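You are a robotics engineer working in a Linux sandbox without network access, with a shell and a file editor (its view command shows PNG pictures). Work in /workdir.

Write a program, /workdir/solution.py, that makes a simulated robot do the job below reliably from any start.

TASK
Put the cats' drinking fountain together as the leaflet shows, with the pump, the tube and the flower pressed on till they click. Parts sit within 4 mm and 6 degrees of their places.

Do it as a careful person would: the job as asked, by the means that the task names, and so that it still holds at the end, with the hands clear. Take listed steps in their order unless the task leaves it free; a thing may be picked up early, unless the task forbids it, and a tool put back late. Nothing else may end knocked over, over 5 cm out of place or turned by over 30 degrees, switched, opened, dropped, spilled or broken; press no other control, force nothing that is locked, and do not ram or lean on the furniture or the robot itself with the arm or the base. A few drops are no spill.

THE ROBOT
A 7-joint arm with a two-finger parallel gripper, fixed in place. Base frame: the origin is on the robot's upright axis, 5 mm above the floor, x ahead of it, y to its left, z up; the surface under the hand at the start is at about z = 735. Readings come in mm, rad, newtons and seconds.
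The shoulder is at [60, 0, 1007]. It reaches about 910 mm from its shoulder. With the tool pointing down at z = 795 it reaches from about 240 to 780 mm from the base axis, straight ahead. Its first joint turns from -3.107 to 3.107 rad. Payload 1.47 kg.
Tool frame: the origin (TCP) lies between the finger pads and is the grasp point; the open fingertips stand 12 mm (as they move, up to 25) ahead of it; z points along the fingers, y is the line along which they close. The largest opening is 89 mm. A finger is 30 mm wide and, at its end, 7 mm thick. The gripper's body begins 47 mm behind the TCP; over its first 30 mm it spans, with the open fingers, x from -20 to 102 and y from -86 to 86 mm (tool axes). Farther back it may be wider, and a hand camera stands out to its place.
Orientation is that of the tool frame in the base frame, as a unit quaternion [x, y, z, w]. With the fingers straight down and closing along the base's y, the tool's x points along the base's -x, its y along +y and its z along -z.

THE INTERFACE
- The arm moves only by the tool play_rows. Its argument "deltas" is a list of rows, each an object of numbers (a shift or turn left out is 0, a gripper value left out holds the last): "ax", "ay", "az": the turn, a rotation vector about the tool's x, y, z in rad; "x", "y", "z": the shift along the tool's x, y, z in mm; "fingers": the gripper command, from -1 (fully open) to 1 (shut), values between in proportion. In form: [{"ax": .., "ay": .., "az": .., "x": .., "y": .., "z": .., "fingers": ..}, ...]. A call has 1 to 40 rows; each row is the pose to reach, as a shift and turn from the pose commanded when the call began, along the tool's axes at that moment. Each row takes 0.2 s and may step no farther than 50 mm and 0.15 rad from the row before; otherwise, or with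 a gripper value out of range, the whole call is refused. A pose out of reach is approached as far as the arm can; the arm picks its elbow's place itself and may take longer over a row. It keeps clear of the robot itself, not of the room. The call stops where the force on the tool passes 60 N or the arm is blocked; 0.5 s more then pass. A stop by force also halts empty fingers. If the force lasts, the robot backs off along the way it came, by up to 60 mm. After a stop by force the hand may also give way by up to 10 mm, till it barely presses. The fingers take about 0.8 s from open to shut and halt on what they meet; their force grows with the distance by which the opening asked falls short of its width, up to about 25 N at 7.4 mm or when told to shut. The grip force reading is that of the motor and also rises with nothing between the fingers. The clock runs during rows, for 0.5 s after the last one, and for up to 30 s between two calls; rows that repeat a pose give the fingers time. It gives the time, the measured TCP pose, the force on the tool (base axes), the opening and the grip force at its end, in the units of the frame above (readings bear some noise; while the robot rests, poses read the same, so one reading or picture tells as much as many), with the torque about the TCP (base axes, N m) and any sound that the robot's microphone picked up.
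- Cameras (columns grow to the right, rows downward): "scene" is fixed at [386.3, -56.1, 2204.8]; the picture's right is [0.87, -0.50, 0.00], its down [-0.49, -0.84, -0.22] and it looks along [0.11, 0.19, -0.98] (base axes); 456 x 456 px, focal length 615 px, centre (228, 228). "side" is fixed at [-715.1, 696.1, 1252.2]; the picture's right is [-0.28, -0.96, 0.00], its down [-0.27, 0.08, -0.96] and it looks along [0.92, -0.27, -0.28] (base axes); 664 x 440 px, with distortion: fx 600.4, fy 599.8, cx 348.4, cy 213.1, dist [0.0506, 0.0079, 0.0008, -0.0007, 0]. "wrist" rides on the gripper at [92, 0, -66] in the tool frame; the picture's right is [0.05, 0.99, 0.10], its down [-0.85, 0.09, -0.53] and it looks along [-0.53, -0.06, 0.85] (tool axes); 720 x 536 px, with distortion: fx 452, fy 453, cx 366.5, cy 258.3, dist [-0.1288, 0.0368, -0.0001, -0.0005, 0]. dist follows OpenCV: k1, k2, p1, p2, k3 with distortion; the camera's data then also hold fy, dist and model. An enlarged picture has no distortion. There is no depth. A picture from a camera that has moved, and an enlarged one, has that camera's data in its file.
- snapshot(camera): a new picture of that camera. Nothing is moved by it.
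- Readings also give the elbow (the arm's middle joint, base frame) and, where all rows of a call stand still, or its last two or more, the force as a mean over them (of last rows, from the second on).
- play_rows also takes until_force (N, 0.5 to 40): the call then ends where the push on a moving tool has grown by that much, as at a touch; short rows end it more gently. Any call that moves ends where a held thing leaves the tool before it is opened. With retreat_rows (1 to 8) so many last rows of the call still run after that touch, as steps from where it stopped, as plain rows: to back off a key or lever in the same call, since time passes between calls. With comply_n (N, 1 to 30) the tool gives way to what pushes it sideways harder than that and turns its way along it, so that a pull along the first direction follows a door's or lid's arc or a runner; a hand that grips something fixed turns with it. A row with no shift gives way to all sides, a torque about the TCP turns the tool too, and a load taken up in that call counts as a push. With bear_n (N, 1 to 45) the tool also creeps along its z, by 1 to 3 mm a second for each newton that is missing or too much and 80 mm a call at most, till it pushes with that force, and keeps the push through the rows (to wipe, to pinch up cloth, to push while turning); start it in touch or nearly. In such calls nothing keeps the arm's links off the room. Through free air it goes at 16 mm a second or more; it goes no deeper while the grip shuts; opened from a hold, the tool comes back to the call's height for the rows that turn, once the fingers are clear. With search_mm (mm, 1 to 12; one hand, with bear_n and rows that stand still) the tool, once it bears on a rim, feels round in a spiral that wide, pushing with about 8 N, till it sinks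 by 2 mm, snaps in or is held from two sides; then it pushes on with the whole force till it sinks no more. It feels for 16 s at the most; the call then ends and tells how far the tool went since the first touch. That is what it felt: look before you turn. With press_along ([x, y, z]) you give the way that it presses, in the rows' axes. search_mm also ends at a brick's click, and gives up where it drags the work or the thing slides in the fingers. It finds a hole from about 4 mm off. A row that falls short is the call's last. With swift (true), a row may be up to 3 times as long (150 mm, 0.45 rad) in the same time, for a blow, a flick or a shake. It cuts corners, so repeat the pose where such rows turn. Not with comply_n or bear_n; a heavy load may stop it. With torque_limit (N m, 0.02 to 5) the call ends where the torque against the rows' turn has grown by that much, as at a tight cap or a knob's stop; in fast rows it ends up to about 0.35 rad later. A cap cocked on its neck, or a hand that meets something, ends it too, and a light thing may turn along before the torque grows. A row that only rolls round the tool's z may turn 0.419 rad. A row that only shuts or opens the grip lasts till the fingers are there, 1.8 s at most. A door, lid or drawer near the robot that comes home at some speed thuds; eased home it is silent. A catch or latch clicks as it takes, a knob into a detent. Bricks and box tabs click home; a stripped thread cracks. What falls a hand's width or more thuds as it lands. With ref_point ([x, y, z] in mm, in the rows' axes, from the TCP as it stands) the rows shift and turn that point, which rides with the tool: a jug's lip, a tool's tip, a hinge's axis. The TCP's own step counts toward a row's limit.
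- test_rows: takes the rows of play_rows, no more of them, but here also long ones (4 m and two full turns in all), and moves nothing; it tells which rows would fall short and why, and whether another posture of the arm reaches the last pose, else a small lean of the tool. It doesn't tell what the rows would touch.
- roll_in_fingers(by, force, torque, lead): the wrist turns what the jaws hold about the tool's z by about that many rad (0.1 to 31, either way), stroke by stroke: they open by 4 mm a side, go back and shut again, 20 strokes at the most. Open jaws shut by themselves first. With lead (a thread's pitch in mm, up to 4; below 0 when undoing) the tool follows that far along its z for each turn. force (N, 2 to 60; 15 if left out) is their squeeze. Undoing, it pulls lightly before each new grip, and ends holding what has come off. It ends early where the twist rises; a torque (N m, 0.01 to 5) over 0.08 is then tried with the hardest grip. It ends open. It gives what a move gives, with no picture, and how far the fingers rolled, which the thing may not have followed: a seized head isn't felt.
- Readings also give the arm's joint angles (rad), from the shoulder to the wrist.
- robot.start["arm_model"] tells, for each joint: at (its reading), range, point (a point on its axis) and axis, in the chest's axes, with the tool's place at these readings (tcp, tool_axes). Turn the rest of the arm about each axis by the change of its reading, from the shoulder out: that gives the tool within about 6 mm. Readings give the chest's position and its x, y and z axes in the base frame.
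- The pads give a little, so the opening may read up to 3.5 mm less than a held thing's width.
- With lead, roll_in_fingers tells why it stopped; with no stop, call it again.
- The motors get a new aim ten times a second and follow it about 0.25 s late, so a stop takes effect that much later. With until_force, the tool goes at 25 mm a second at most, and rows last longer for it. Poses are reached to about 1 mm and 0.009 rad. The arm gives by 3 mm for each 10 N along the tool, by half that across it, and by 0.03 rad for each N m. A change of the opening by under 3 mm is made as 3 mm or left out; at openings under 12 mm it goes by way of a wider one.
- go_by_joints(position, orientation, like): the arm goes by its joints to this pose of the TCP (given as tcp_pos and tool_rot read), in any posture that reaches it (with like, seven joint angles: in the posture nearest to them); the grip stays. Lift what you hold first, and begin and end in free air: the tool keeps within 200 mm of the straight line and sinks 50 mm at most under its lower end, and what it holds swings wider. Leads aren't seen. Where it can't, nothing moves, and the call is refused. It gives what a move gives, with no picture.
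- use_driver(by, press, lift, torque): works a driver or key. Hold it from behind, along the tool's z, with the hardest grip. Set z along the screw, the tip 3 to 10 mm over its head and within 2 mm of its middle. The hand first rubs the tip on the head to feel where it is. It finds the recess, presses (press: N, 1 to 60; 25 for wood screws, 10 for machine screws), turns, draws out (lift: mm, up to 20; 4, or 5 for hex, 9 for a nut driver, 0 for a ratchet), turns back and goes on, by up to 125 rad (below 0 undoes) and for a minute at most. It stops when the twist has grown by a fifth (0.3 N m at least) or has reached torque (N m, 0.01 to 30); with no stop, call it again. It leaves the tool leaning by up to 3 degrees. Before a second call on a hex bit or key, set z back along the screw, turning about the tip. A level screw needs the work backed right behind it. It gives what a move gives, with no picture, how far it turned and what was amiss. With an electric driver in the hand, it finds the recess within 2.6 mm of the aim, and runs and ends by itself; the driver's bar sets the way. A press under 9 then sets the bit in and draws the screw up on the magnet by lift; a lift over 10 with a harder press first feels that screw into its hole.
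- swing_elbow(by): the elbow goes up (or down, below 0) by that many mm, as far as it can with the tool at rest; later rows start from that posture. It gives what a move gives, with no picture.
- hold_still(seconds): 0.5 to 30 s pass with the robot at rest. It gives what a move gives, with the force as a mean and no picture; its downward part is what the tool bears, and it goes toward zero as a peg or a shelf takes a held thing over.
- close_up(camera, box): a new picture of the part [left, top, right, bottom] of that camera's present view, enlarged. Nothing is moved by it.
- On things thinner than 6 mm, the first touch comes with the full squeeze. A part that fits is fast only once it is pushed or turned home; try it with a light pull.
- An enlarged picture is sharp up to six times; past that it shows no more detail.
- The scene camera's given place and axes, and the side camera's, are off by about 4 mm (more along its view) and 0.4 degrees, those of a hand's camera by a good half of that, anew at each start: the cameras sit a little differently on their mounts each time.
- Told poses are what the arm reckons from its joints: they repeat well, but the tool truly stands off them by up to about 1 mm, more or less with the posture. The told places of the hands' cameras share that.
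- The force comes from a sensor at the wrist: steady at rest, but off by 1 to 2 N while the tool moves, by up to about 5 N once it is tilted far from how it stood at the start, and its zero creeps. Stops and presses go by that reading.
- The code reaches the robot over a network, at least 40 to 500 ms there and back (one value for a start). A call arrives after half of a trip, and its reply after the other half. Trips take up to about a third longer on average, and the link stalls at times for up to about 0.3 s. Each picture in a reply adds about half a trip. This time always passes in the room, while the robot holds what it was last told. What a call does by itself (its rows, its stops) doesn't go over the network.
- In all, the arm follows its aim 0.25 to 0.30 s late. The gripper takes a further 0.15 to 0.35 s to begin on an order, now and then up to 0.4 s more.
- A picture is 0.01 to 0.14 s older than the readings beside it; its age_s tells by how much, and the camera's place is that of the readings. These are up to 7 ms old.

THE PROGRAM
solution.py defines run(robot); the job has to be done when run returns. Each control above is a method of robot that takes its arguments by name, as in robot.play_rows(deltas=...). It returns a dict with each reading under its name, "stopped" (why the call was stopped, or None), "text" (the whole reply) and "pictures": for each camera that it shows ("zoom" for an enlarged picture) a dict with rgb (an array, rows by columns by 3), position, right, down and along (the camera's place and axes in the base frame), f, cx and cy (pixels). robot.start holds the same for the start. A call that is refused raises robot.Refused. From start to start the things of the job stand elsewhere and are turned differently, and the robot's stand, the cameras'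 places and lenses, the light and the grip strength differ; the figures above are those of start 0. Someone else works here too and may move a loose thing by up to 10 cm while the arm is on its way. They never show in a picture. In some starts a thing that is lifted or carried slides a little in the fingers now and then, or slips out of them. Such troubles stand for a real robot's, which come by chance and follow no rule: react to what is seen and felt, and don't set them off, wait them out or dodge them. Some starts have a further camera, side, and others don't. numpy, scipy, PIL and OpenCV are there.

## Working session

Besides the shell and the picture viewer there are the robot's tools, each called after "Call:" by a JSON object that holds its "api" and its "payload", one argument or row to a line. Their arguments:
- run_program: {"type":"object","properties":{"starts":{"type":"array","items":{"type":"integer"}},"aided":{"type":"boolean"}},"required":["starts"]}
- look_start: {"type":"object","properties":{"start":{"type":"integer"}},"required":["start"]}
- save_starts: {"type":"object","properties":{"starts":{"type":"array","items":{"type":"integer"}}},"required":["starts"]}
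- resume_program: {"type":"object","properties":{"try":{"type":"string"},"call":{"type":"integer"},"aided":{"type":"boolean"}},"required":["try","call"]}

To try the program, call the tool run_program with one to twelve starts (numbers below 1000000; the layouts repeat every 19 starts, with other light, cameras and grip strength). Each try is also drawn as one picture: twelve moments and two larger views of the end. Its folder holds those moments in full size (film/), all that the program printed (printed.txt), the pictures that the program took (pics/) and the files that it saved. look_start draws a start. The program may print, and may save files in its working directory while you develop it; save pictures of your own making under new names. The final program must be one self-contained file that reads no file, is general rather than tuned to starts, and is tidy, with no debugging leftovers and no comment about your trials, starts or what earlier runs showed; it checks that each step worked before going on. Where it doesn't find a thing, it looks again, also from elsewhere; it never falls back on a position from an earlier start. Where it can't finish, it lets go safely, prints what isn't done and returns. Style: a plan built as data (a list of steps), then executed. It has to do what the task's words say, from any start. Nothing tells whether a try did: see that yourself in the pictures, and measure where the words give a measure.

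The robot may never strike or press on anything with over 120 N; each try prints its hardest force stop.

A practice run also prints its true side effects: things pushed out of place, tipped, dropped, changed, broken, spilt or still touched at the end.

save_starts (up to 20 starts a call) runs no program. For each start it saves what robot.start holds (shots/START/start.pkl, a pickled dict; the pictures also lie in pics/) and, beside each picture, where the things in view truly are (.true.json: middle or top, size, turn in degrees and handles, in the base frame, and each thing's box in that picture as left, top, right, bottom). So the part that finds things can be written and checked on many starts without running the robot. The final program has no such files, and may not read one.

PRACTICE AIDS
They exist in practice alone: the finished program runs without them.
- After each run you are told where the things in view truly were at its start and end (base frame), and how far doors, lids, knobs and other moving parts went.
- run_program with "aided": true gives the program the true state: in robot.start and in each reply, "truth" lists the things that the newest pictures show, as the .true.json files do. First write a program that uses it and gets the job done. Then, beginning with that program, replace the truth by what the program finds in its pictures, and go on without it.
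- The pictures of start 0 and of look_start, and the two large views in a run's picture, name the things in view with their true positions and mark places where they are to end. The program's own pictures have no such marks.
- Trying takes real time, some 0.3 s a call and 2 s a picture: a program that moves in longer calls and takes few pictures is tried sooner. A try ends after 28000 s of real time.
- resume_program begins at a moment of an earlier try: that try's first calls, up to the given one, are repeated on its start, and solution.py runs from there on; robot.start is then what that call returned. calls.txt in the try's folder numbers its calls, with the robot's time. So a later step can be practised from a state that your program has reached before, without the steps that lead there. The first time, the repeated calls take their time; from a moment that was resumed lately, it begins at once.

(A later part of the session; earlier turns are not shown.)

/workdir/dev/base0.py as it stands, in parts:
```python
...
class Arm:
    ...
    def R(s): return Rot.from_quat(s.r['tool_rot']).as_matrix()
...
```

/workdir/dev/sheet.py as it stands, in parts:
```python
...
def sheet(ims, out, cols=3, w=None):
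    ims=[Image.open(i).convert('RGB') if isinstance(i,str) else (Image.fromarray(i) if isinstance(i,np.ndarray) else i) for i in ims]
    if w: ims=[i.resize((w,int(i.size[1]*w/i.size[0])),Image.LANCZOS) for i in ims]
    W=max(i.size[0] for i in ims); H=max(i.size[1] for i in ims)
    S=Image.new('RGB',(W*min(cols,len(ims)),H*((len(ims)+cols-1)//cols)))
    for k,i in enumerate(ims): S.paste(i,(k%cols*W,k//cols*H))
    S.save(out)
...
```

View /workdir/pics/a.png

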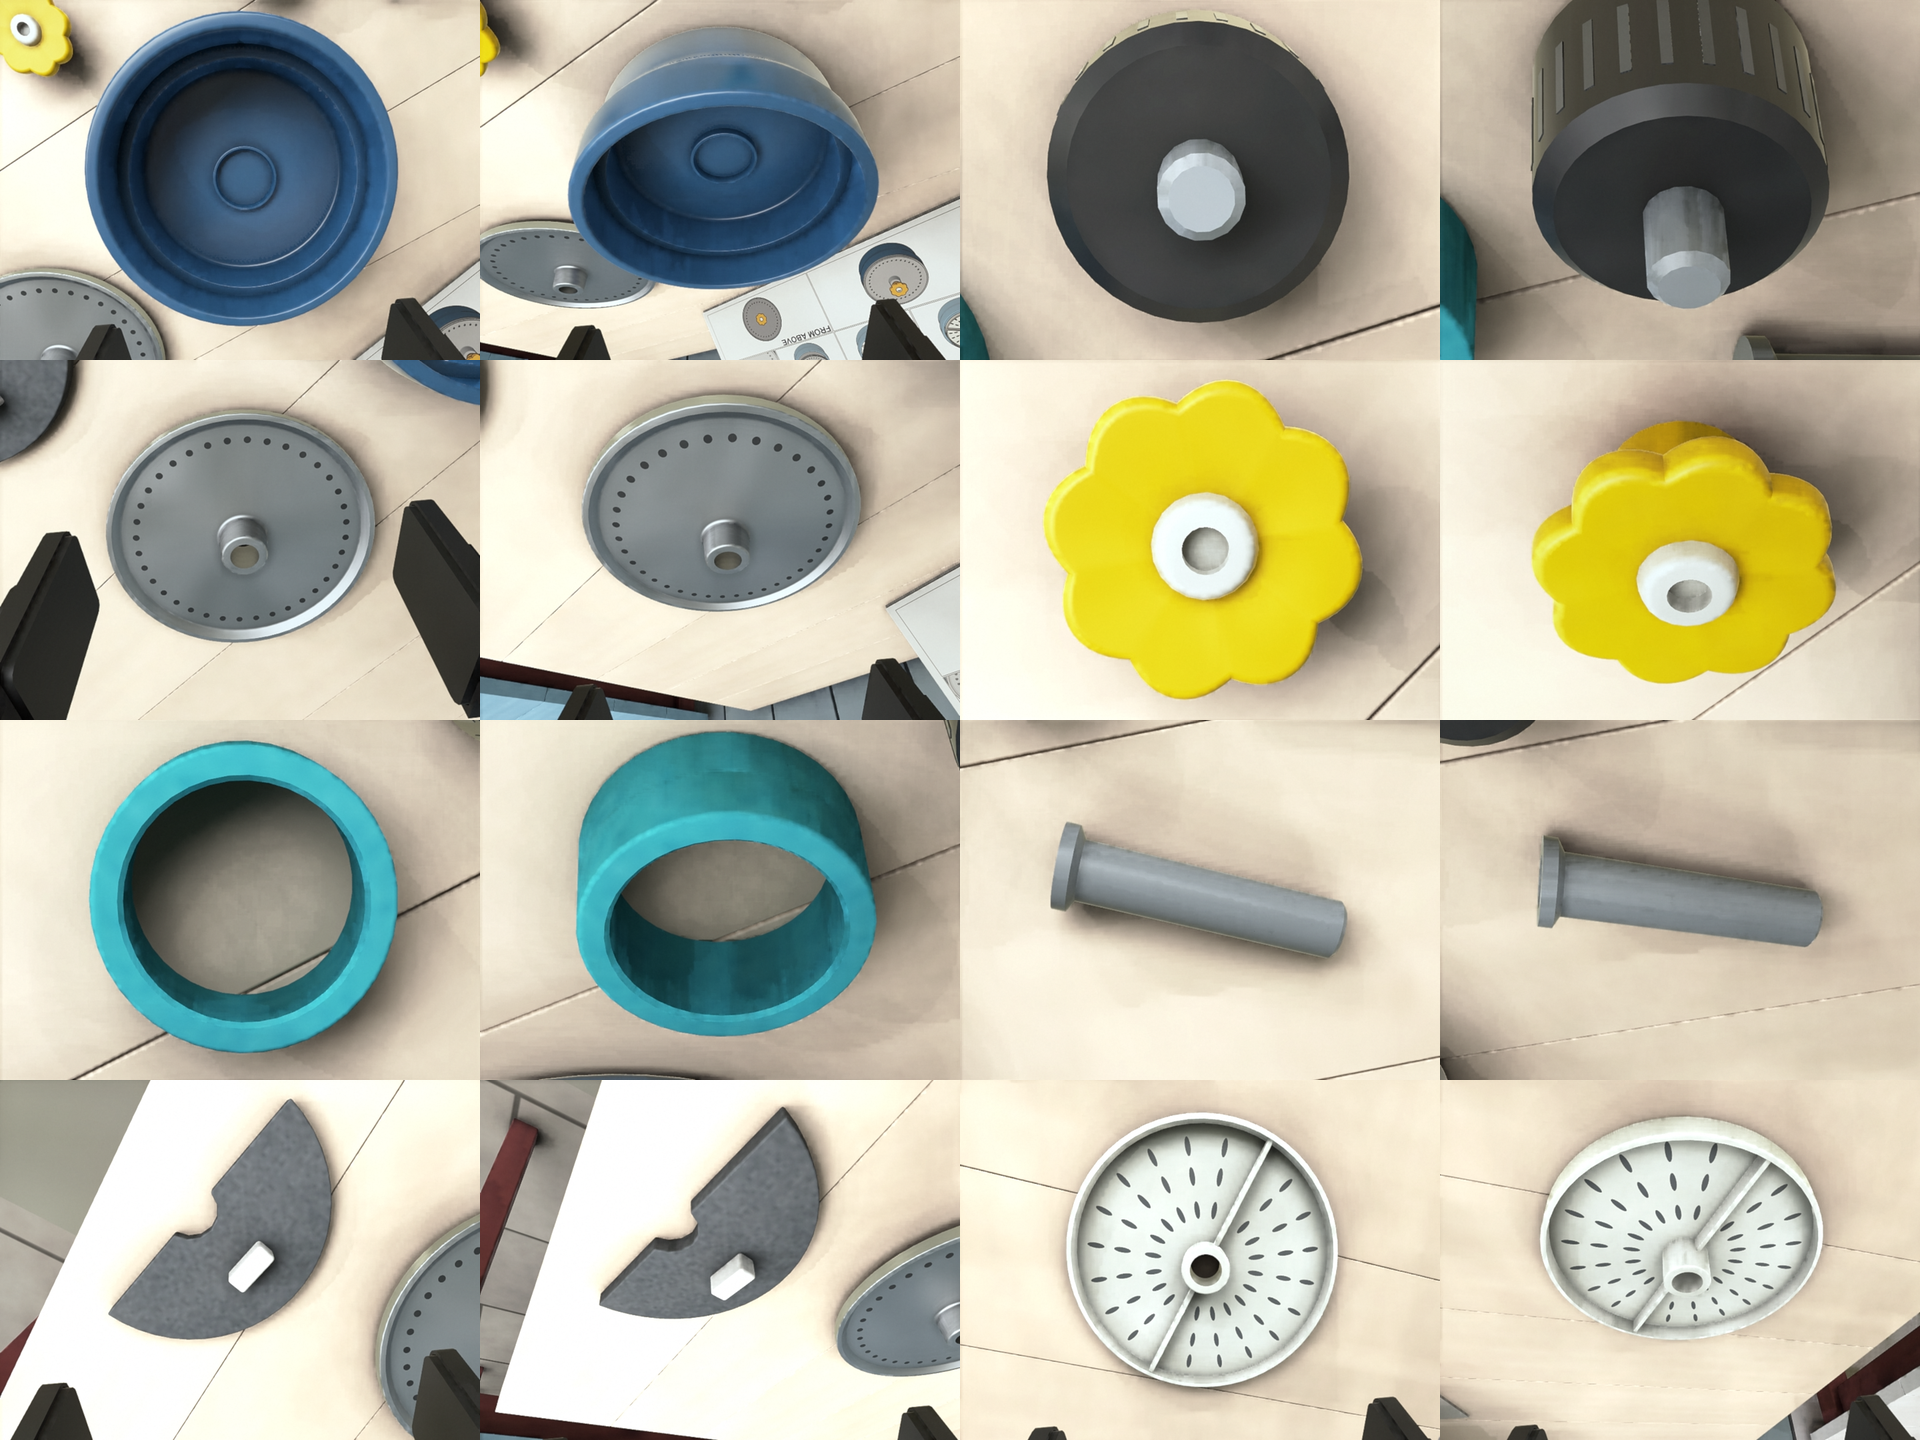

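View /workdir/pics/b.png

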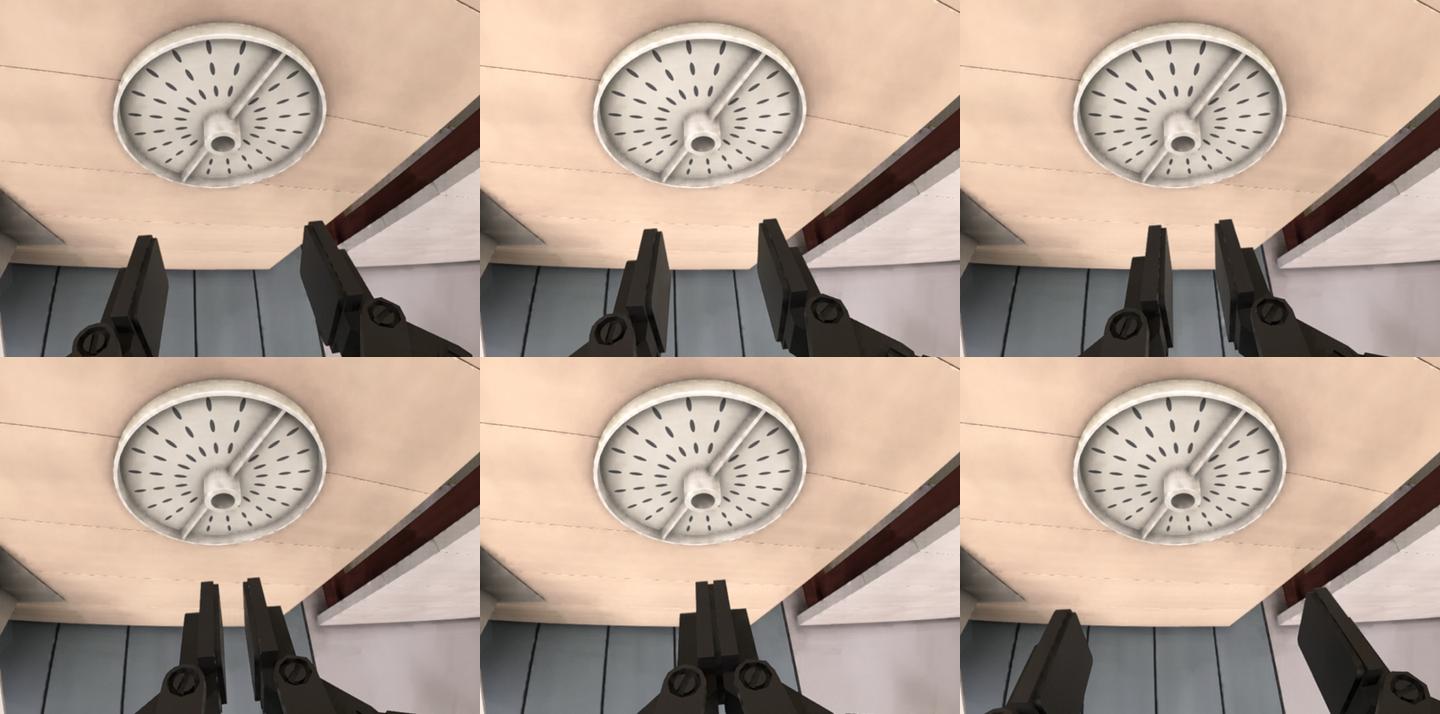

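```bash
cd /workdir; python3 -c "
import json,numpy as np,pickle
from scipy.spatial.transform import Rotation as Rot
from collections import defaultdict
A=defaultdict(list)
for i in range(19):
    T=json.load(open(f'shots/{i}/pics/000_scene.true.json'))['things']
    s=[t for t in T if 'bowl' in t['name']][0]['size'][0]/200
    for t in T: A[t['name']].append(np.array(t['size'])/s)
    S=pickle.load(open(f'shots/{i}/start.pkl','rb')); c=S['pictures']['wrist']; R=Rot.from_quat(S['tool_rot']).as_matrix()
    print(i,np.round(R.T@(c['position']-np.array(S['tcp_pos'])),1),np.round(R.T@c['along'],2),np.round(R.T@c['right'],2),c['f'],c['dist'][:2],S['joint angles'],S['chest position'])
for k,v in A.items(): print(k,np.round(np.mean(v,0),2),np.round(np.std(v,0),2))
print(c.keys(), S.keys())
"
cat > dev/meas.py <<'E'
import numpy as np, pickle, cv2, sys
from scipy.optimize import least_squares
from scipy.spatial.transform import Rotation as Rot
from scipy.ndimage import map_coordinates, gaussian_filter
sys.path.insert(0,'dev'); from sheet import sheet
L=[l for l in pickle.load(open('runs/003_start12/log.pkl','rb')) if l['cam']=='wristzoom']
def proj(l,P,cal):
    c=l['pic']; M=np.array([c['right'],c['down'],c['along']])
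    q=(P-c['position'])@M.T
    q=(q-cal[:3])@Rot.from_rotvec(cal[3:6]/1000).as_matrix()
    return q[:,:2]/q[:,2:]*c['f']+[c['cx']-.5,c['cy']-.5]
for l in L:
    c=l['pic']; print(l['tag'],c['position'],c['f'],c['cx'],c['cy'],np.round(l['R'].T@c['along'],3))
E
python3 dev/meas.py
```

```text
0 [ 92.3   0.9 -66.1] [-0.53 -0.06  0.85] [0.04 0.99 0.09] 452.0 [-0.1288  0.0368] [1.115, -0.478, 0.019, 2.286, 0.009, 1.335, -2.012] [0.0, -0.1, 1006.9]
1 [ 90.7   6.6 -66.6] [-0.54 -0.03  0.84] [0.04 1.   0.06] 474.0 [-0.1577  0.0332] [-0.632, -0.319, 0.192, 2.016, 0.061, 1.44, 2.681] [-0.0, 0.0, 1006.8]
2 [ 88.3   4.2 -64.3] [-0.51 -0.07  0.86] [-0.05  1.    0.05] 432.3 [-0.1201  0.0205] [1.826, -0.365, 0.002, 2.278, 0.002, 1.23, -1.314] [0.0, 0.0, 1006.9]
3 [ 89.9   4.6 -69.1] [-0.54  0.03  0.84] [-0.04  1.   -0.06] 405.7 [-0.0892  0.0193] [0.997, -0.319, 0.0, 2.154, 0.0, 1.307, -2.147] [0.0, 0.1, 1007.0]
4 [ 90.7   5.1 -69. ] [-0.58  0.07  0.82] [ 0.11  0.99 -0.01] 450.7 [-0.0933  0.029 ] [0.951, -0.244, -0.347, 2.096, -0.086, 1.274, -2.503] [0.0, 0.0, 1007.0]
5 [ 92.7   1.  -66.9] [-0.54  0.04  0.84] [ 0.02  1.   -0.03] 496.0 [-0.105   0.0117] [0.883, -0.134, 0.021, 1.998, 0.003, 1.276, -2.238] [-0.2, -0.1, 1006.9]
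6 [ 85.8   4.2 -66.1] [-0.49 -0.02  0.87] [-0.1   0.99 -0.03] 404.6 [-0.1125  0.0214] [1.276, -0.705, -0.691, 2.36, -0.435, 1.379, -2.342] [-0.2, 0.0, 1006.9]
7 [ 87.1  -0.6 -67.3] [-0.59 -0.05  0.81] [0.03 1.   0.09] 449.4 [-0.1033  0.0231] [1.44, -1.009, -0.824, 2.149, -0.684, 1.761, -2.377] [-0.1, -0.1, 1007.2]
8 [ 85.8  -0.8 -68.4] [-0.52  0.02  0.85] [ 0.02  1.   -0.01] 427.4 [-0.1488  0.0357] [1.189, -0.145, 0.014, 1.96, 0.003, 1.325, -1.937] [-0.1, 0.0, 1007.1]
9 [ 91.7   4.3 -67.5] [-0.53  0.01  0.85] [0.07 1.   0.03] 397.3 [-0.1104  0.0324] [1.154, -0.012, 0.01, 1.674, 0.0, 1.48, -1.979] [0.0, -0.1, 1007.0]
10 [ 83.9   3.9 -66. ] [-0.49  0.05  0.87] [ 0.01  1.   -0.05] 449.5 [-0.1126  0.0323] [0.855, -0.208, -0.265, 2.046, -0.056, 1.295, -2.531] [0.1, 0.1, 1007.0]
11 [ 93.1   2.2 -68.3] [-0.47 -0.01  0.88] [0.06 1.   0.04] 451.9 [-0.1105  0.0315] [1.147, 0.066, 0.066, 1.679, -0.003, 1.398, -1.932] [0.2, 0.2, 1007.0]
12 [ 85.1  -2.  -68.4] [-0.47  0.05  0.88] [-0.04  1.   -0.08] 420.8 [-0.1237  0.0193] [-1.705, -0.766, 1.026, 1.936, 0.635, 1.649, 2.367] [-0.1, -0.0, 1006.8]
13 [ 90.6   2.6 -64.1] [-0.54  0.06  0.84] [ 0.05  1.   -0.04] 453.9 [-0.1657  0.0492] [0.614, -0.035, 0.003, 1.855, 0.0, 1.321, -2.524] [-0.0, 0.0, 1006.9]
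14 [ 95.3  -2.5 -69.6] [-0.5  -0.03  0.87] [0.01 1.   0.04] 469.4 [-0.152   0.0365] [1.557, -0.607, -1.011, 1.983, -0.506, 1.522, -2.477] [-0.3, -0.1, 1007.0]
15 [ 88.4   3.1 -69.4] [-0.59  0.06  0.81] [0.11 0.99 0.01] 460.6 [-0.1294  0.0375] [1.546, 0.126, 0.009, 1.588, 0.0, 1.428, -1.583] [0.1, 0.1, 1007.1]
16 [ 84.6  -1.1 -68.6] [-0.44  0.07  0.89] [-0.03  0.99 -0.1 ] 470.0 [-0.1524  0.0386] [1.112, -0.232, 0.038, 2.014, 0.009, 1.361, -1.997] [-0.1, 0.0, 1006.9]
17 [ 90.3  -4.7 -67.4] [-0.58 -0.06  0.82] [0.01 1.   0.07] 452.9 [-0.1212  0.0211] [0.585, -0.056, 0.007, 1.913, 0.0, 1.283, -2.552] [-0.0, 0.1, 1006.9]
18 [ 84.8   3.8 -64.1] [-0.5  -0.06  0.87] [-0.05  1.    0.04] 494.7 [-0.162   0.0145] [-0.668, -0.215, 0.016, 1.892, 0.003, 1.464, 2.487] [-0.0, 0.1, 1006.9]
fountain bowl [200.   200.    80.32] [0.   0.   0.31]
sponge sleeve [59.83 59.83 24.59] [0.34 0.34 0.28]
filter basket [179.73 179.73  28.7 ] [0.31 0.31 0.2 ]
charcoal filter [170.    82.38  26.64] [0.38 0.31 0.24]
drinking dish [200.   200.    32.92] [0.   0.   0.28]
fountain pump [45.24 45.24 45.24] [0.29 0.29 0.29]
riser tube [25.67 25.67 87.62] [0.28 0.28 0.26]
flower spout [53.63 53.63 27.67] [0.35 0.35 0.22]
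dict_keys(['position', 'right', 'down', 'along', 'f', 'cx', 'cy', 'fy', 'dist', 'model', 'age_s', 'rgb']) dict_keys(['stopped', 'text', 't', 'tcp_pos', 'tool_rot', 'wrist_force', 'wrist_torque', 'gripper_width', 'finger_force', 'joint angles', 'elbow', 'chest position', 'chest axes', 'pictures', 'arm_model'])
fountain bowl [ 570.   142.1 1006.3] 479.0 394.1 362.6 [-0.471  0.045  0.881]
fountain bowl [438.6 105.8 934.5] 480.9 394.2 363.7 [-0.473  0.046  0.88 ]
fountain pump [352.6 163.  961.9] 2100.1 471.1 616.3 [-0.471  0.044  0.881]
fountain pump [260.3 110.7 899.7] 1985.3 470.7 721.1 [-0.47   0.046  0.881]
drinking dish [645.8  12.  982.7] 580.5 373.7 107.5 [-0.472  0.045  0.88 ]
drinking dish [642.8  12.8 910.4] 477.0 395.5 363.7 [-0.47   0.046  0.881]
flower spout [504.5  -4.1 959.5] 1826.7 459.5 574.3 [-0.473  0.046  0.88 ]
flower spout [400.   -4.2 899.7] 1695.8 455.5 698.5 [-0.471  0.046  0.881]
sponge sleeve [413.9 127.2 960.9] 1648.7 448.4 559.8 [-0.471  0.046  0.881]
sponge sleeve [314.7  91.4 899.7] 1530.1 458.4 675.5 [-0.47   0.047  0.881]
riser tube [397.6 242.2 959.8] 1095.5 419.4 467.7 [-0.472  0.046  0.881]
riser tube [312.6 180.5 898.9] 1011.8 424.0 552.6 [-0.471  0.046  0.881]
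charcoal filter [ 632.3 -127.9  978.1] 619.8 387.9 294.4 [-0.472  0.045  0.881]
charcoal filter [ 533.9 -105.4  908.2] 581.8 400.0 386.6 [-0.47   0.046  0.881]
filter basket [326.8 458.8 980.9] 540.0 395.8 380.6 [-0.472  0.047  0.88 ]
filter basket [258.6 340.9 908.6] 544.4 398.3 376.9 [-0.472  0.046  0.881]
```

```bash
cd /workdir; sed -i '/^for l in L:/,$d' dev/meas.py; cat >> dev/meas.py <<'E'
C={'fountain bowl':(607,156),'sponge sleeve':(448,142),'filter basket':(345,494),'drinking dish':(818,19),'fountain pump':(384,183),'flower spout':(542,-3)}
Z=730.0; S=1.007
for l in L:
    l['g']=gaussian_filter(l['pic']['rgb'].astype(float),(.8,.8,0))
def samp(l,uv): 
    return np.stack([map_coordinates(l['g'][...,k],[uv[...,1],uv[...,0]],order=1,mode='nearest') for k in range(3)],-1)
def circ(c,r,h,a): return np.c_[c[0]+r*S*np.cos(a),c[1]+r*S*np.sin(a),np.full(len(a),Z+h*S)]
A=np.linspace(0,2*np.pi,90,endpoint=False)
if __name__=='__main__':
  E={'sponge sleeve':[[29,24],[23,24]],'filter basket':[[15,28],[10,28]],'fountain pump':[[4.5,44]],'flower spout':[[3.5,27]],'drinking dish':[[10,32]],'fountain bowl':[[97.3,77]]}
  cal=np.zeros(6)
  # coarse: silhouettes
  ims=[]
  for l in L:
    if l['tag'] in E:
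        im=l['pic']['rgb'].copy()
        for r,h in E[l['tag']]:
            for u in proj(l,circ(C[l['tag']],r,h,A),cal): cv2.circle(im,tuple(np.int32(u)),1,(255,0,0),-1)
        ims.append(im)
  sheet(ims,'pics/a.png',4,400)
E
python3 dev/meas.py
```

```text
(no output)
```

View /workdir/pics/a.png

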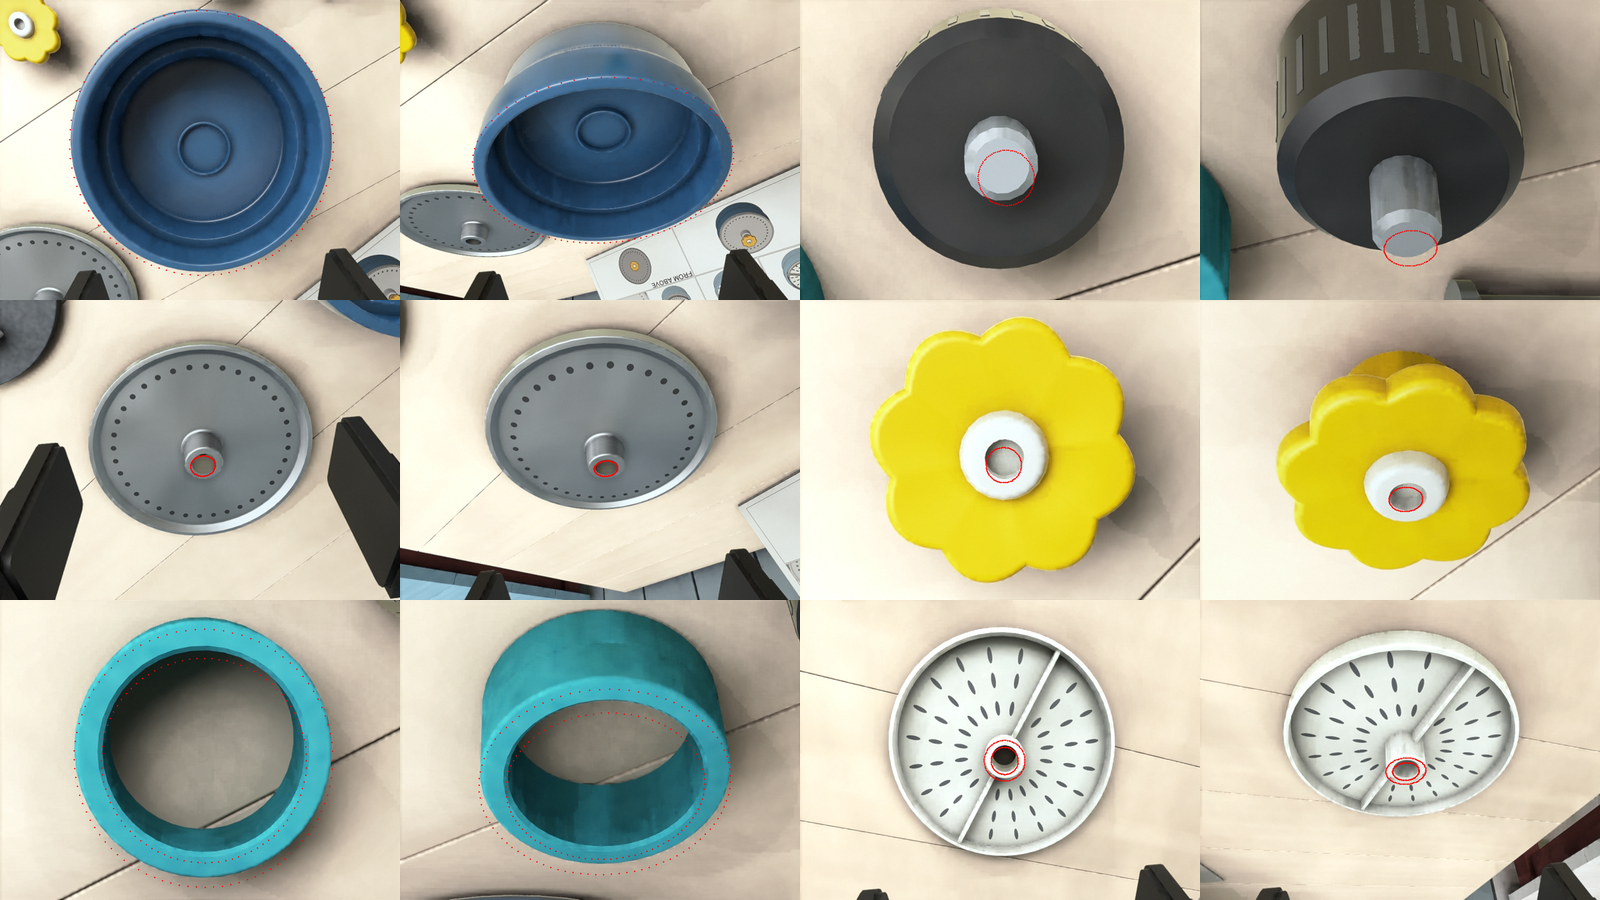

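```bash
cd /workdir; cat > dev/meas2.py <<'E'
from meas import *
from scipy.ndimage import maximum_filter
top={'sponge sleeve':(23.5,24,1.5),'filter basket':(9.5,27.5,1.5),'fountain pump':(4.2,44,.8),'flower spout':(3.5,27,.6),'drinking dish':(9.7,31.5,1.2),'fountain bowl':(97.3,76.5,.3)}
def strength(l,c,r,h):
    u=proj(l,circ(c,r,h,A),np.zeros(6)); t=np.roll(u,-1,0)-np.roll(u,1,0); n=np.c_[t[:,1],-t[:,0]]; n/=np.linalg.norm(n,axis=1)[:,None]
    g=np.linalg.norm(samp(l,u+n)-samp(l,u-n),axis=1)
    return np.mean(np.sqrt(g))
ims=[]
for i,l in enumerate(L):
    if l['tag'] not in top or i%2==0: continue
    r0,h0,dr=top[l['tag']]; c0=np.array(C[l['tag']],float)
    best=max((strength(l,c0+[dx,dy],r,h0),dx,dy,r) for dx in np.arange(-3.5,3.6,.2) for dy in np.arange(-3.5,3.6,.2) for r in r0+np.linspace(-dr,dr,9))
    c=c0+best[1:3]; print(l['tag'],np.round(best,2))
    Rm={'sponge sleeve':31,'filter basket':90,'fountain pump':24,'flower spout':28,'drinking dish':100,'fountain bowl':100}[l['tag']]
    st=.25 if Rm<50 else .5
    rs=np.arange(2,Rm,st); hs=np.arange(-2,h0+4,st)
    M=np.array([[strength(l,c,r,h) for r in rs] for h in hs])
    pk=np.argwhere((M==maximum_filter(M,7)))
    pk=sorted(pk,key=lambda p:-M[tuple(p)])[:12]
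    print('   ',[(float(rs[j]),float(hs[k]),round(float(M[k,j]),1)) for k,j in pk])
    im=cv2.applyColorMap(np.uint8(255*(M/M.max())**2)[::-1].copy(),cv2.COLORMAP_INFERNO)[...,::-1]
    k=600/max(im.shape); ims.append(cv2.resize(im,None,fx=k,fy=k))
sheet(ims,'pics/a.png',3)
E
PYTHONPATH=dev python3 dev/meas2.py
```

```text
Traceback (most recent call last):
  File "/workdir/dev/meas2.py", line 1, in <module>
    from meas import *
  File "/workdir/dev/meas.py", line 1, in <module>
    import numpy as np, pickle, cv2, sys
ModuleNotFoundError: No module named 'cv2'
```

View /workdir/pics/a.png

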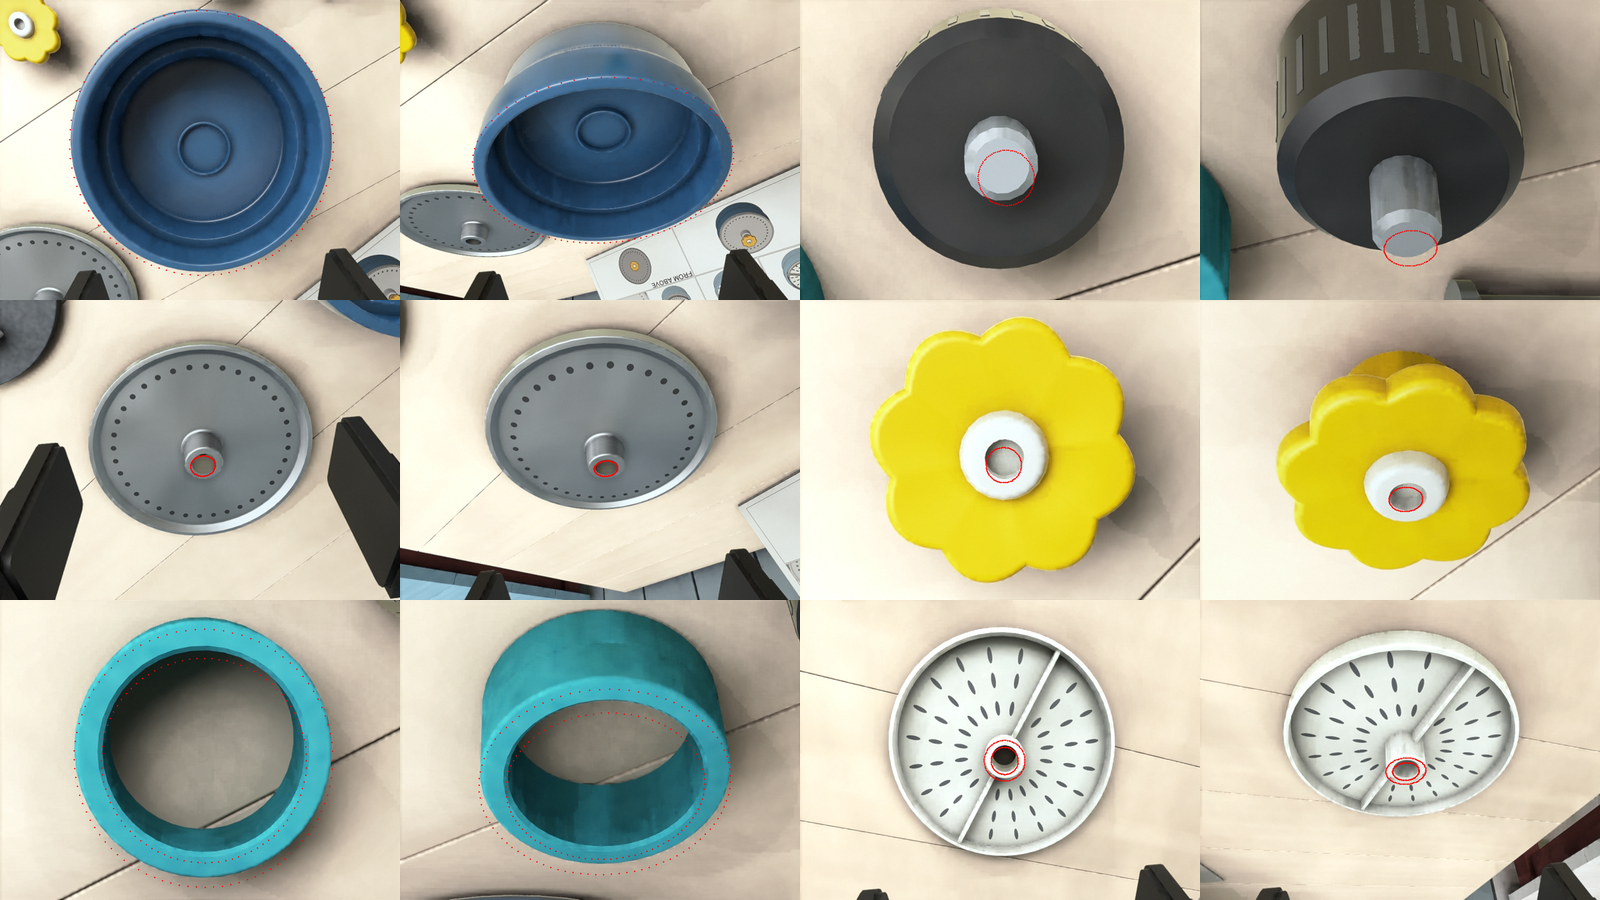

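```bash
cd /workdir; python3 dev/meas2.py; python3 -c "import cv2,scipy,numpy;print(cv2.__version__,scipy.__version__,numpy.__version__)"
```

```text
fountain bowl [ 5.65 -3.5  -2.9  97.  ]
    [(93.5, 78.0, 5.9), (96.5, 76.5, 5.8), (2.0, 71.0, 5.8), (89.5, 80.0, 5.2), (23.5, 12.0, 5.0), (87.0, 77.0, 4.7), (92.0, 74.5, 4.4), (89.0, 3.0, 4.0), (77.5, 49.0, 3.8), (91.0, 40.0, 3.8), (26.5, 15.5, 3.7), (77.0, 12.5, 3.7)]
fountain pump [ 4.9 -1.9 -1.5  4.4]
    [(6.0, 42.5, 6.5), (21.75, 27.25, 6.3), (18.75, 30.25, 5.5), (6.0, 30.25, 4.5), (4.5, 44.0, 4.4), (6.0, 34.75, 3.1), (6.0, 32.75, 3.0), (6.0, 40.0, 2.9), (6.0, 37.5, 2.9), (4.0, 28.0, 2.9), (2.75, 26.75, 2.9), (2.0, 38.75, 2.7)]
drinking dish [ 7.66 -1.7   0.3   9.7 ]
    [(95.5, 14.5, 7.9), (9.5, 31.5, 7.4), (2.0, 17.0, 7.4), (93.0, 16.5, 7.2), (92.5, 14.5, 7.0), (87.0, 10.0, 6.3), (90.5, 18.0, 6.0), (4.5, 19.5, 5.8), (89.5, 8.0, 5.6), (95.5, 4.0, 5.4), (13.0, 28.0, 5.4), (15.5, 30.5, 5.3)]
flower spout [ 8.55 -0.7   0.5   3.95]
    [(4.0, 27.0, 8.1), (8.25, 25.75, 6.5), (9.0, 23.0, 5.9), (5.5, 28.75, 4.8), (2.0, 24.75, 4.3), (3.75, 30.5, 4.0), (2.0, 15.0, 3.8), (26.5, 23.5, 3.8), (25.5, 24.75, 3.7), (4.75, 18.0, 3.3), (14.0, -2.0, 3.3), (15.25, -0.25, 3.1)]
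sponge sleeve [ 5.02 -3.1  -1.1  23.12]
    [(22.25, 23.0, 6.4), (28.25, 23.5, 6.2), (23.25, 24.0, 5.0), (25.0, 26.5, 4.0), (28.5, 0.75, 4.0), (25.75, 19.75, 3.4), (13.0, 11.0, 3.3), (21.5, 2.25, 3.1), (23.0, 0.5, 3.1), (16.5, 7.25, 2.9), (2.0, 22.0, 2.8), (2.75, -2.0, 2.8)]
filter basket [10.47 -1.5  -2.7   9.5 ]
    [(9.5, 27.5, 10.5), (83.0, 15.5, 8.1), (86.0, 15.0, 6.4), (2.0, 20.0, 6.1), (2.0, 17.5, 6.0), (86.0, 1.0, 5.6), (86.5, 3.0, 5.6), (80.5, 10.5, 5.2), (78.0, 6.5, 5.2), (15.0, 26.5, 5.0), (82.5, 7.5, 4.8), (15.5, 20.0, 4.5)]
4.12.0 1.16.1 2.3.5
```

```bash
cd /workdir; cat > dev/base1.py <<'E'
import numpy as np, pickle, time
from scipy.spatial.transform import Rotation as Rot
np.set_printoptions(suppress=True, precision=3, linewidth=200)
SH=np.array([60.,0.])
UP=np.array([0,0,1.])
def wrap(a): return (a+np.pi)%(2*np.pi)-np.pi
def az(p): return np.arctan2(p[1]-SH[1],p[0]-SH[0])
def uv(a): return np.array([np.cos(a),np.sin(a),0])
def down(yaw, tilt=0.0):
    """tool x (camera side) toward yaw; tilt leans the fingers toward yaw"""
    return (Rot.from_euler('z',yaw)*Rot.from_euler('y',-tilt)*Rot.from_euler('x',np.pi)).as_matrix()
def tip(w): return np.sqrt(55**2-((w-18)/2)**2)-30
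def split(R):
    swing=Rot.align_vectors([R[:,2]],[-UP])[0]
    x=swing.inv().apply(R[:,0])
    return np.arctan2(x[1],x[0]), swing.as_rotvec()
class Arm:
    def __init__(s, robot):
        s.robot=robot; s.r=robot.start; s.log=[]
        if 'tcp_pos' not in s.r: s.r=robot.hold_still(seconds=0.5)
        s.ap,s.aR=s.p,s.R
    @property
    def p(s): return np.array(s.r['tcp_pos'],float)
    @property
    def R(s): return Rot.from_quat(s.r['tool_rot']).as_matrix()
    def play(s, rows, **kw):
        s.r=r=s.robot.play_rows(deltas=rows, **kw)
        extra=[l for l in r['text'].split('\n') if l.split(':')[0] not in ('t','tcp_pos','tool_rot','wrist_force','wrist_torque','gripper_width','finger_force','joint angles','elbow','chest position','chest axes') and not l.startswith('joints allow') and not l.startswith('mean force')]
        print('  t',r['t'],len(rows),r['tcp_pos'],'F',r['wrist_force'],'T',r['wrist_torque'],'w',r['gripper_width'],r['finger_force'],r['stopped'] or '',extra or '')
        return r
    def follow(s,poses,fingers=None,**kw):
        for i in range(0,len(poses),40):
            rows=[]
            for p,R in poses[i:i+40]:
                row=dict(zip(('x','y','z','ax','ay','az'),map(float,np.r_[s.aR.T@(p-s.ap),Rot.from_matrix(s.aR.T@R).as_rotvec()])))
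                if fingers is not None: row['fingers']=float(np.clip(1-2*fingers/89,-1,1))
                rows.append(row)
            r=s.play(rows,**kw)
            if r['stopped'] or np.linalg.norm(s.p-p)>2 or 'bear_n' in kw or 'comply_n' in kw:
                s.ap=s.p; s.aR=R if Rot.from_matrix(s.R.T@R).magnitude()<0.02 else s.R
                break
            s.ap,s.aR=p,R
        return r
    def move(s,p,R=None,step=40,astep=0.13,hold=0,**kw):
        R=s.aR if R is None else R; p=np.array(p,float)
        w=Rot.from_matrix(s.aR.T@R).as_rotvec()
        n=int(max(1,np.ceil(np.linalg.norm(p-s.ap)/step),np.ceil(np.linalg.norm(w)/astep)))
        return s.follow([(s.ap+(p-s.ap)*k/n,s.aR@Rot.from_rotvec(w*k/n).as_matrix()) for k in list(range(1,n+1))+[n]*hold],**kw)
    def polar(s,p,R):
        y,sw=split(R); a=az(p)
        return np.r_[np.linalg.norm(p[:2]-SH),a,p[2],wrap(y-a),Rot.from_euler('z',-a).apply(sw)]
    def travel(s,p,R,step=35,**kw):
        p=np.array(p,float)
        A,B=s.polar(s.ap,s.aR),s.polar(p,R)
        q7=s.r['joint angles'][6]; A[3]=wrap(A[3]+q7)-q7
        def at(t):
            c=A+(B-A)*t
            return np.r_[SH+c[0]*uv(c[1])[:2],c[2]], Rot.from_rotvec(Rot.from_euler('z',c[1]).apply(c[4:])).as_matrix()@down(c[1]+c[3])
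        P=[at(t) for t in np.linspace(0,1,21)]
        n=max(max(np.linalg.norm(a[0]-b[0])/step,Rot.from_matrix(a[1].T@b[1]).magnitude()/.13) for a,b in zip(P,P[1:]))*20
        n=max(1,int(np.ceil(n)))
        r=s.follow([at(k/n) for k in range(1,n+1)],**kw)
        print('     q',r['joint angles'],'err',s.p-p)
        return r
    def grip(s,w):
        return s.play([{'fingers':float(np.clip(1-2*w/89,-1,1))}])
    def snap(s,cam='wrist',tag=''):
        r=s.robot.snapshot(camera=cam)
        s.log.append(dict(tag=tag,cam=cam,pic=r['pictures'][cam],p=s.p,R=s.R,q=s.r['joint angles'],w=s.r['gripper_width'],truth=r.get('truth')))
        return r
    def truth(s,name,cam='wrist',tag=''):
        T=[t for t in s.snap(cam,tag or name)['truth'] if name in t['name']]
        print('TRUTH',tag,[(t['name'],t['centre'],t['yaw'],t['tilt'],t['foot_top_z']) for t in T])
        return T
    def zoom(s,cam,P,half,tag=''):
        L=[l for l in s.log if l['cam']==cam]
        c=L[-1]['pic'] if L else s.snap(cam)['pictures'][cam]
        d=np.array(P)-c['position']; z=d@c['along']
        u=c['cx']+c['f']*(d@c['right'])/z; v=c['cy']+c['f']*(d@c['down'])/z; h=c['f']*half/z
        H,W=c['rgb'].shape[:2]
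        r=s.robot.close_up(camera=cam,box=[int(max(0,u-h*W/H)),int(max(0,v-h)),int(min(W,u+h*W/H)),int(min(H,v+h))])
        s.log.append(dict(tag=tag,cam=cam+'zoom',pic=r['pictures']['zoom'],p=s.p,R=s.R,truth=r.get('truth')))
        return r
    def save(s): pickle.dump(s.log,open('log.pkl','wb'))
E
cat dev/base1.py - > solution.py <<'E'
def run(robot):
    a=Arm(robot)
    T={t['name'].split()[-1]:t for t in robot.start['truth']}
    B=np.array(T['bowl']['centre']); Z=T['bowl']['foot_top_z'][0]; s=T['bowl']['size'][0]/194.6
    def at(c,h): return np.array([c[0],c[1],Z+h])
    c=T['pump']['centre']
    a.travel(at(c,200),down(az(c)))
    for k in range(10):
        p=at(c,200+[5,0,1,0,0.3,0,0,0,20,0][k]); a.move(p); print('   ',a.p-p,Rot.from_matrix(a.R@a.aR.T).as_rotvec())
    a.travel(at(c,100),down(az(c)+0.9),fingers=62)
    a.truth('pump')
    a.move(at(c,10*s+tip(44)),until_force=8); a.grip(0); a.truth('pump')
    a.move(at(c,150)); a.travel(at(B,150),down(az(B))); a.truth('pump')
    a.move(at(B,75)); a.truth('pump')
    a.move(at(B,30),step=2,until_force=4); a.truth('pump')
    a.move(a.ap,hold=3,bear_n=30,search_mm=4); a.truth('pump'); print(a.r.keys())
    a.grip(58); a.move(at(B,150)); a.truth('pump'); a.truth('bowl')
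    c=T['sleeve']['centre']
    a.travel(at(c,150),down(az(c)),fingers=72)
    a.move(at(c,70)); a.move(at(c,10*s+tip(58)),until_force=8); a.grip(58*s-3); a.truth('sleeve'); a.grip(58*s-7);a.truth('sleeve'); a.grip(58*s-3)
    a.move(at(c,150)); a.travel(at(B,150),down(az(B))); a.truth('sleeve')
    a.move(at(B,85)); a.truth('sleeve')
    a.move(at(B,30),step=2,until_force=4); a.truth('sleeve')
    a.move(a.ap,hold=3,bear_n=8,search_mm=4); a.truth('sleeve')
    a.grip(70); a.move(at(B,150)); a.truth('sleeve'); a.truth('bowl')
    a.save()
E
```

```text
(no output)
```

Call:
{"api": "run_program", "payload": {
  "starts": [12],
  "aided": true
}}

```text
start 12: the program ran to its end; ended at 78 s after 50 calls; force stops 0; side effects: none; picture: runs/004_start12/film.png
truly, at the start (base frame, mm): fountain bowl middle [607.0, 156.0, 769.0], turned -53.0 degrees; sponge sleeve middle [448.0, 142.0, 742.0], turned 59.0 degrees; filter basket middle [345.0, 494.0, 744.0], turned 28.0 degrees; charcoal filter middle [297.0, 292.0, 743.0], turned 119.0 degrees; charcoal filter middle [705.0, -142.0, 743.0], turned -58.0 degrees; drinking dish middle [818.0, 19.0, 746.0], turned 16.0 degrees; fountain pump middle [384.0, 183.0, 752.0], turned -119.0 degrees; riser tube middle [427.0, 266.0, 741.0], turned 109.0 degrees; flower spout middle [542.0, -3.0, 744.0], turned -61.0 degrees
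truly, at the end (base frame, mm): fountain bowl middle [605.0, 155.0, 769.0], turned -53.0 degrees; sponge sleeve middle [606.0, 155.0, 756.0], turned 49.0 degrees; filter basket middle [345.0, 494.0, 744.0], turned 28.0 degrees; charcoal filter middle [297.0, 292.0, 743.0], turned 119.0 degrees; charcoal filter middle [705.0, -142.0, 743.0], turned -58.0 degrees; drinking dish middle [818.0, 19.0, 746.0], turned 16.0 degrees; fountain pump middle [605.0, 155.0, 760.0], turned 177.0 degrees; riser tube middle [427.0, 266.0, 741.0], turned 109.0 degrees; flower spout middle [542.0, -3.0, 744.0], turned -61.0 degrees; leaflet middle [828.0, 385.0, 858.0], turned -32.0 degrees
57.6 0.1  
  t 37.6 3 [607.1, 155.7, 879.9] F [0.0, -0.6, 0.1] T [0.09, 0.0, 0.0] w 57.6 0.0  
TRUTH  [('fountain pump', [607.0, 156.0, 760.0], 176.0, 0, [738.0, 783.0])]
TRUTH  [('fountain bowl', [607.0, 156.0, 769.0], -53.0, 0, [730.0, 809.0])]
  t 39.7 5 [448.2, 142.0, 879.7] F [0.2, -0.1, 0.1] T [0.01, 0.03, 0.01] w 71.5 0.1  
     q [-0.639, -0.115, 0.981, 2.382, 0.129, 0.827, -0.101] err [ 0.2  0.  -0.3]
  t 40.8 2 [448.2, 143.1, 800.1] F [-0.1, -0.3, -0.2] T [0.05, -0.02, 0.0] w 71.5 0.0  
  t 43.0 1 [448.7, 142.1, 761.4] F [0.2, -0.4, 0.3] T [0.06, 0.02, 0.0] w 71.5 0.1  
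  t 44.6 1 [448.5, 142.1, 761.8] F [0.0, -0.1, 0.7] T [0.0, -0.01, 0.0] w 55.2 1.8  
TRUTH  [('sponge sleeve', [448.0, 142.0, 742.0], 59.0, 0, [730.0, 754.0])]
  t 46.2 1 [448.8, 142.1, 762.4] F [-0.7, -0.7, 4.8] T [0.03, 0.02, 0.02] w 46.7 13.5  
TRUTH  [('sponge sleeve', [448.0, 142.0, 742.0], 58.0, 0, [730.0, 754.0])]
  t 47.9 1 [448.9, 142.4, 761.5] F [0.1, 0.1, -0.1] T [-0.02, 0.01, 0.0] w 56.3 1.1  
  t 49.1 3 [448.0, 141.8, 879.4] F [-0.3, -0.2, -0.3] T [0.03, -0.03, 0.0] w 56.3 1.2  
  t 50.9 5 [607.7, 156.5, 879.1] F [-0.1, -0.1, -0.4] T [0.02, -0.01, 0.0] w 56.3 1.8  
     q [-0.426, 0.581, 0.857, 1.728, -0.496, 1.063, 0.319] err [ 0.7  0.5 -0.9]
TRUTH  [('sponge sleeve', [608.0, 156.0, 860.0], 54.0, 0, [848.0, 872.0])]
  t 52.1 2 [606.8, 157.0, 815.0] F [-0.1, -0.3, 0.2] T [0.04, -0.01, 0.0] w 56.3 1.5  
TRUTH  [('sponge sleeve', [607.0, 157.0, 795.0], 54.0, 0, [783.0, 807.0])]
  t 57.3 28 [607.4, 156.5, 776.4] F [0.0, -0.3, 0.5] T [0.03, 0.01, 0.0] w 57.9 10.2 stopped in row 22: the force on the tool changed by as much as was asked; the commanded pose now lies on the row's line, as far along as the tool got ["stopped in row 22: the force on the tool changed by as much as was asked; the commanded pose now lies on the row's line, as far along as the tool got"]
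TRUTH  [('sponge sleeve', [608.0, 157.0, 757.0], 54.0, 1, [744.0, 769.0])]
  t 74.8 4 [606.1, 156.2, 770.6] F [-2.2, -0.9, 9.2] T [-0.25, 0.12, -0.04] w 57.6 9.0  ['the tool went since the first touch: [-1.3, -0.6, -5.6]']
TRUTH  [('sponge sleeve', [606.0, 156.0, 756.0], 49.0, 0, [744.0, 768.0])]
  t 76.6 1 [606.1, 156.0, 770.5] F [0.2, 0.0, 0.2] T [0.01, 0.03, 0.0] w 70.1 0.1  
  t 77.9 3 [605.5, 154.9, 875.6] F [-0.1, -0.4, -0.1] T [0.05, -0.01, 0.02] w 70.1 0.1  
TRUTH  [('sponge sleeve', [606.0, 155.0, 756.0], 49.0, 0, [744.0, 768.0])]
TRUTH  [('fountain bowl', [605.0, 155.0, 769.0], -53.0, 0, [730.0, 809.0])]
```

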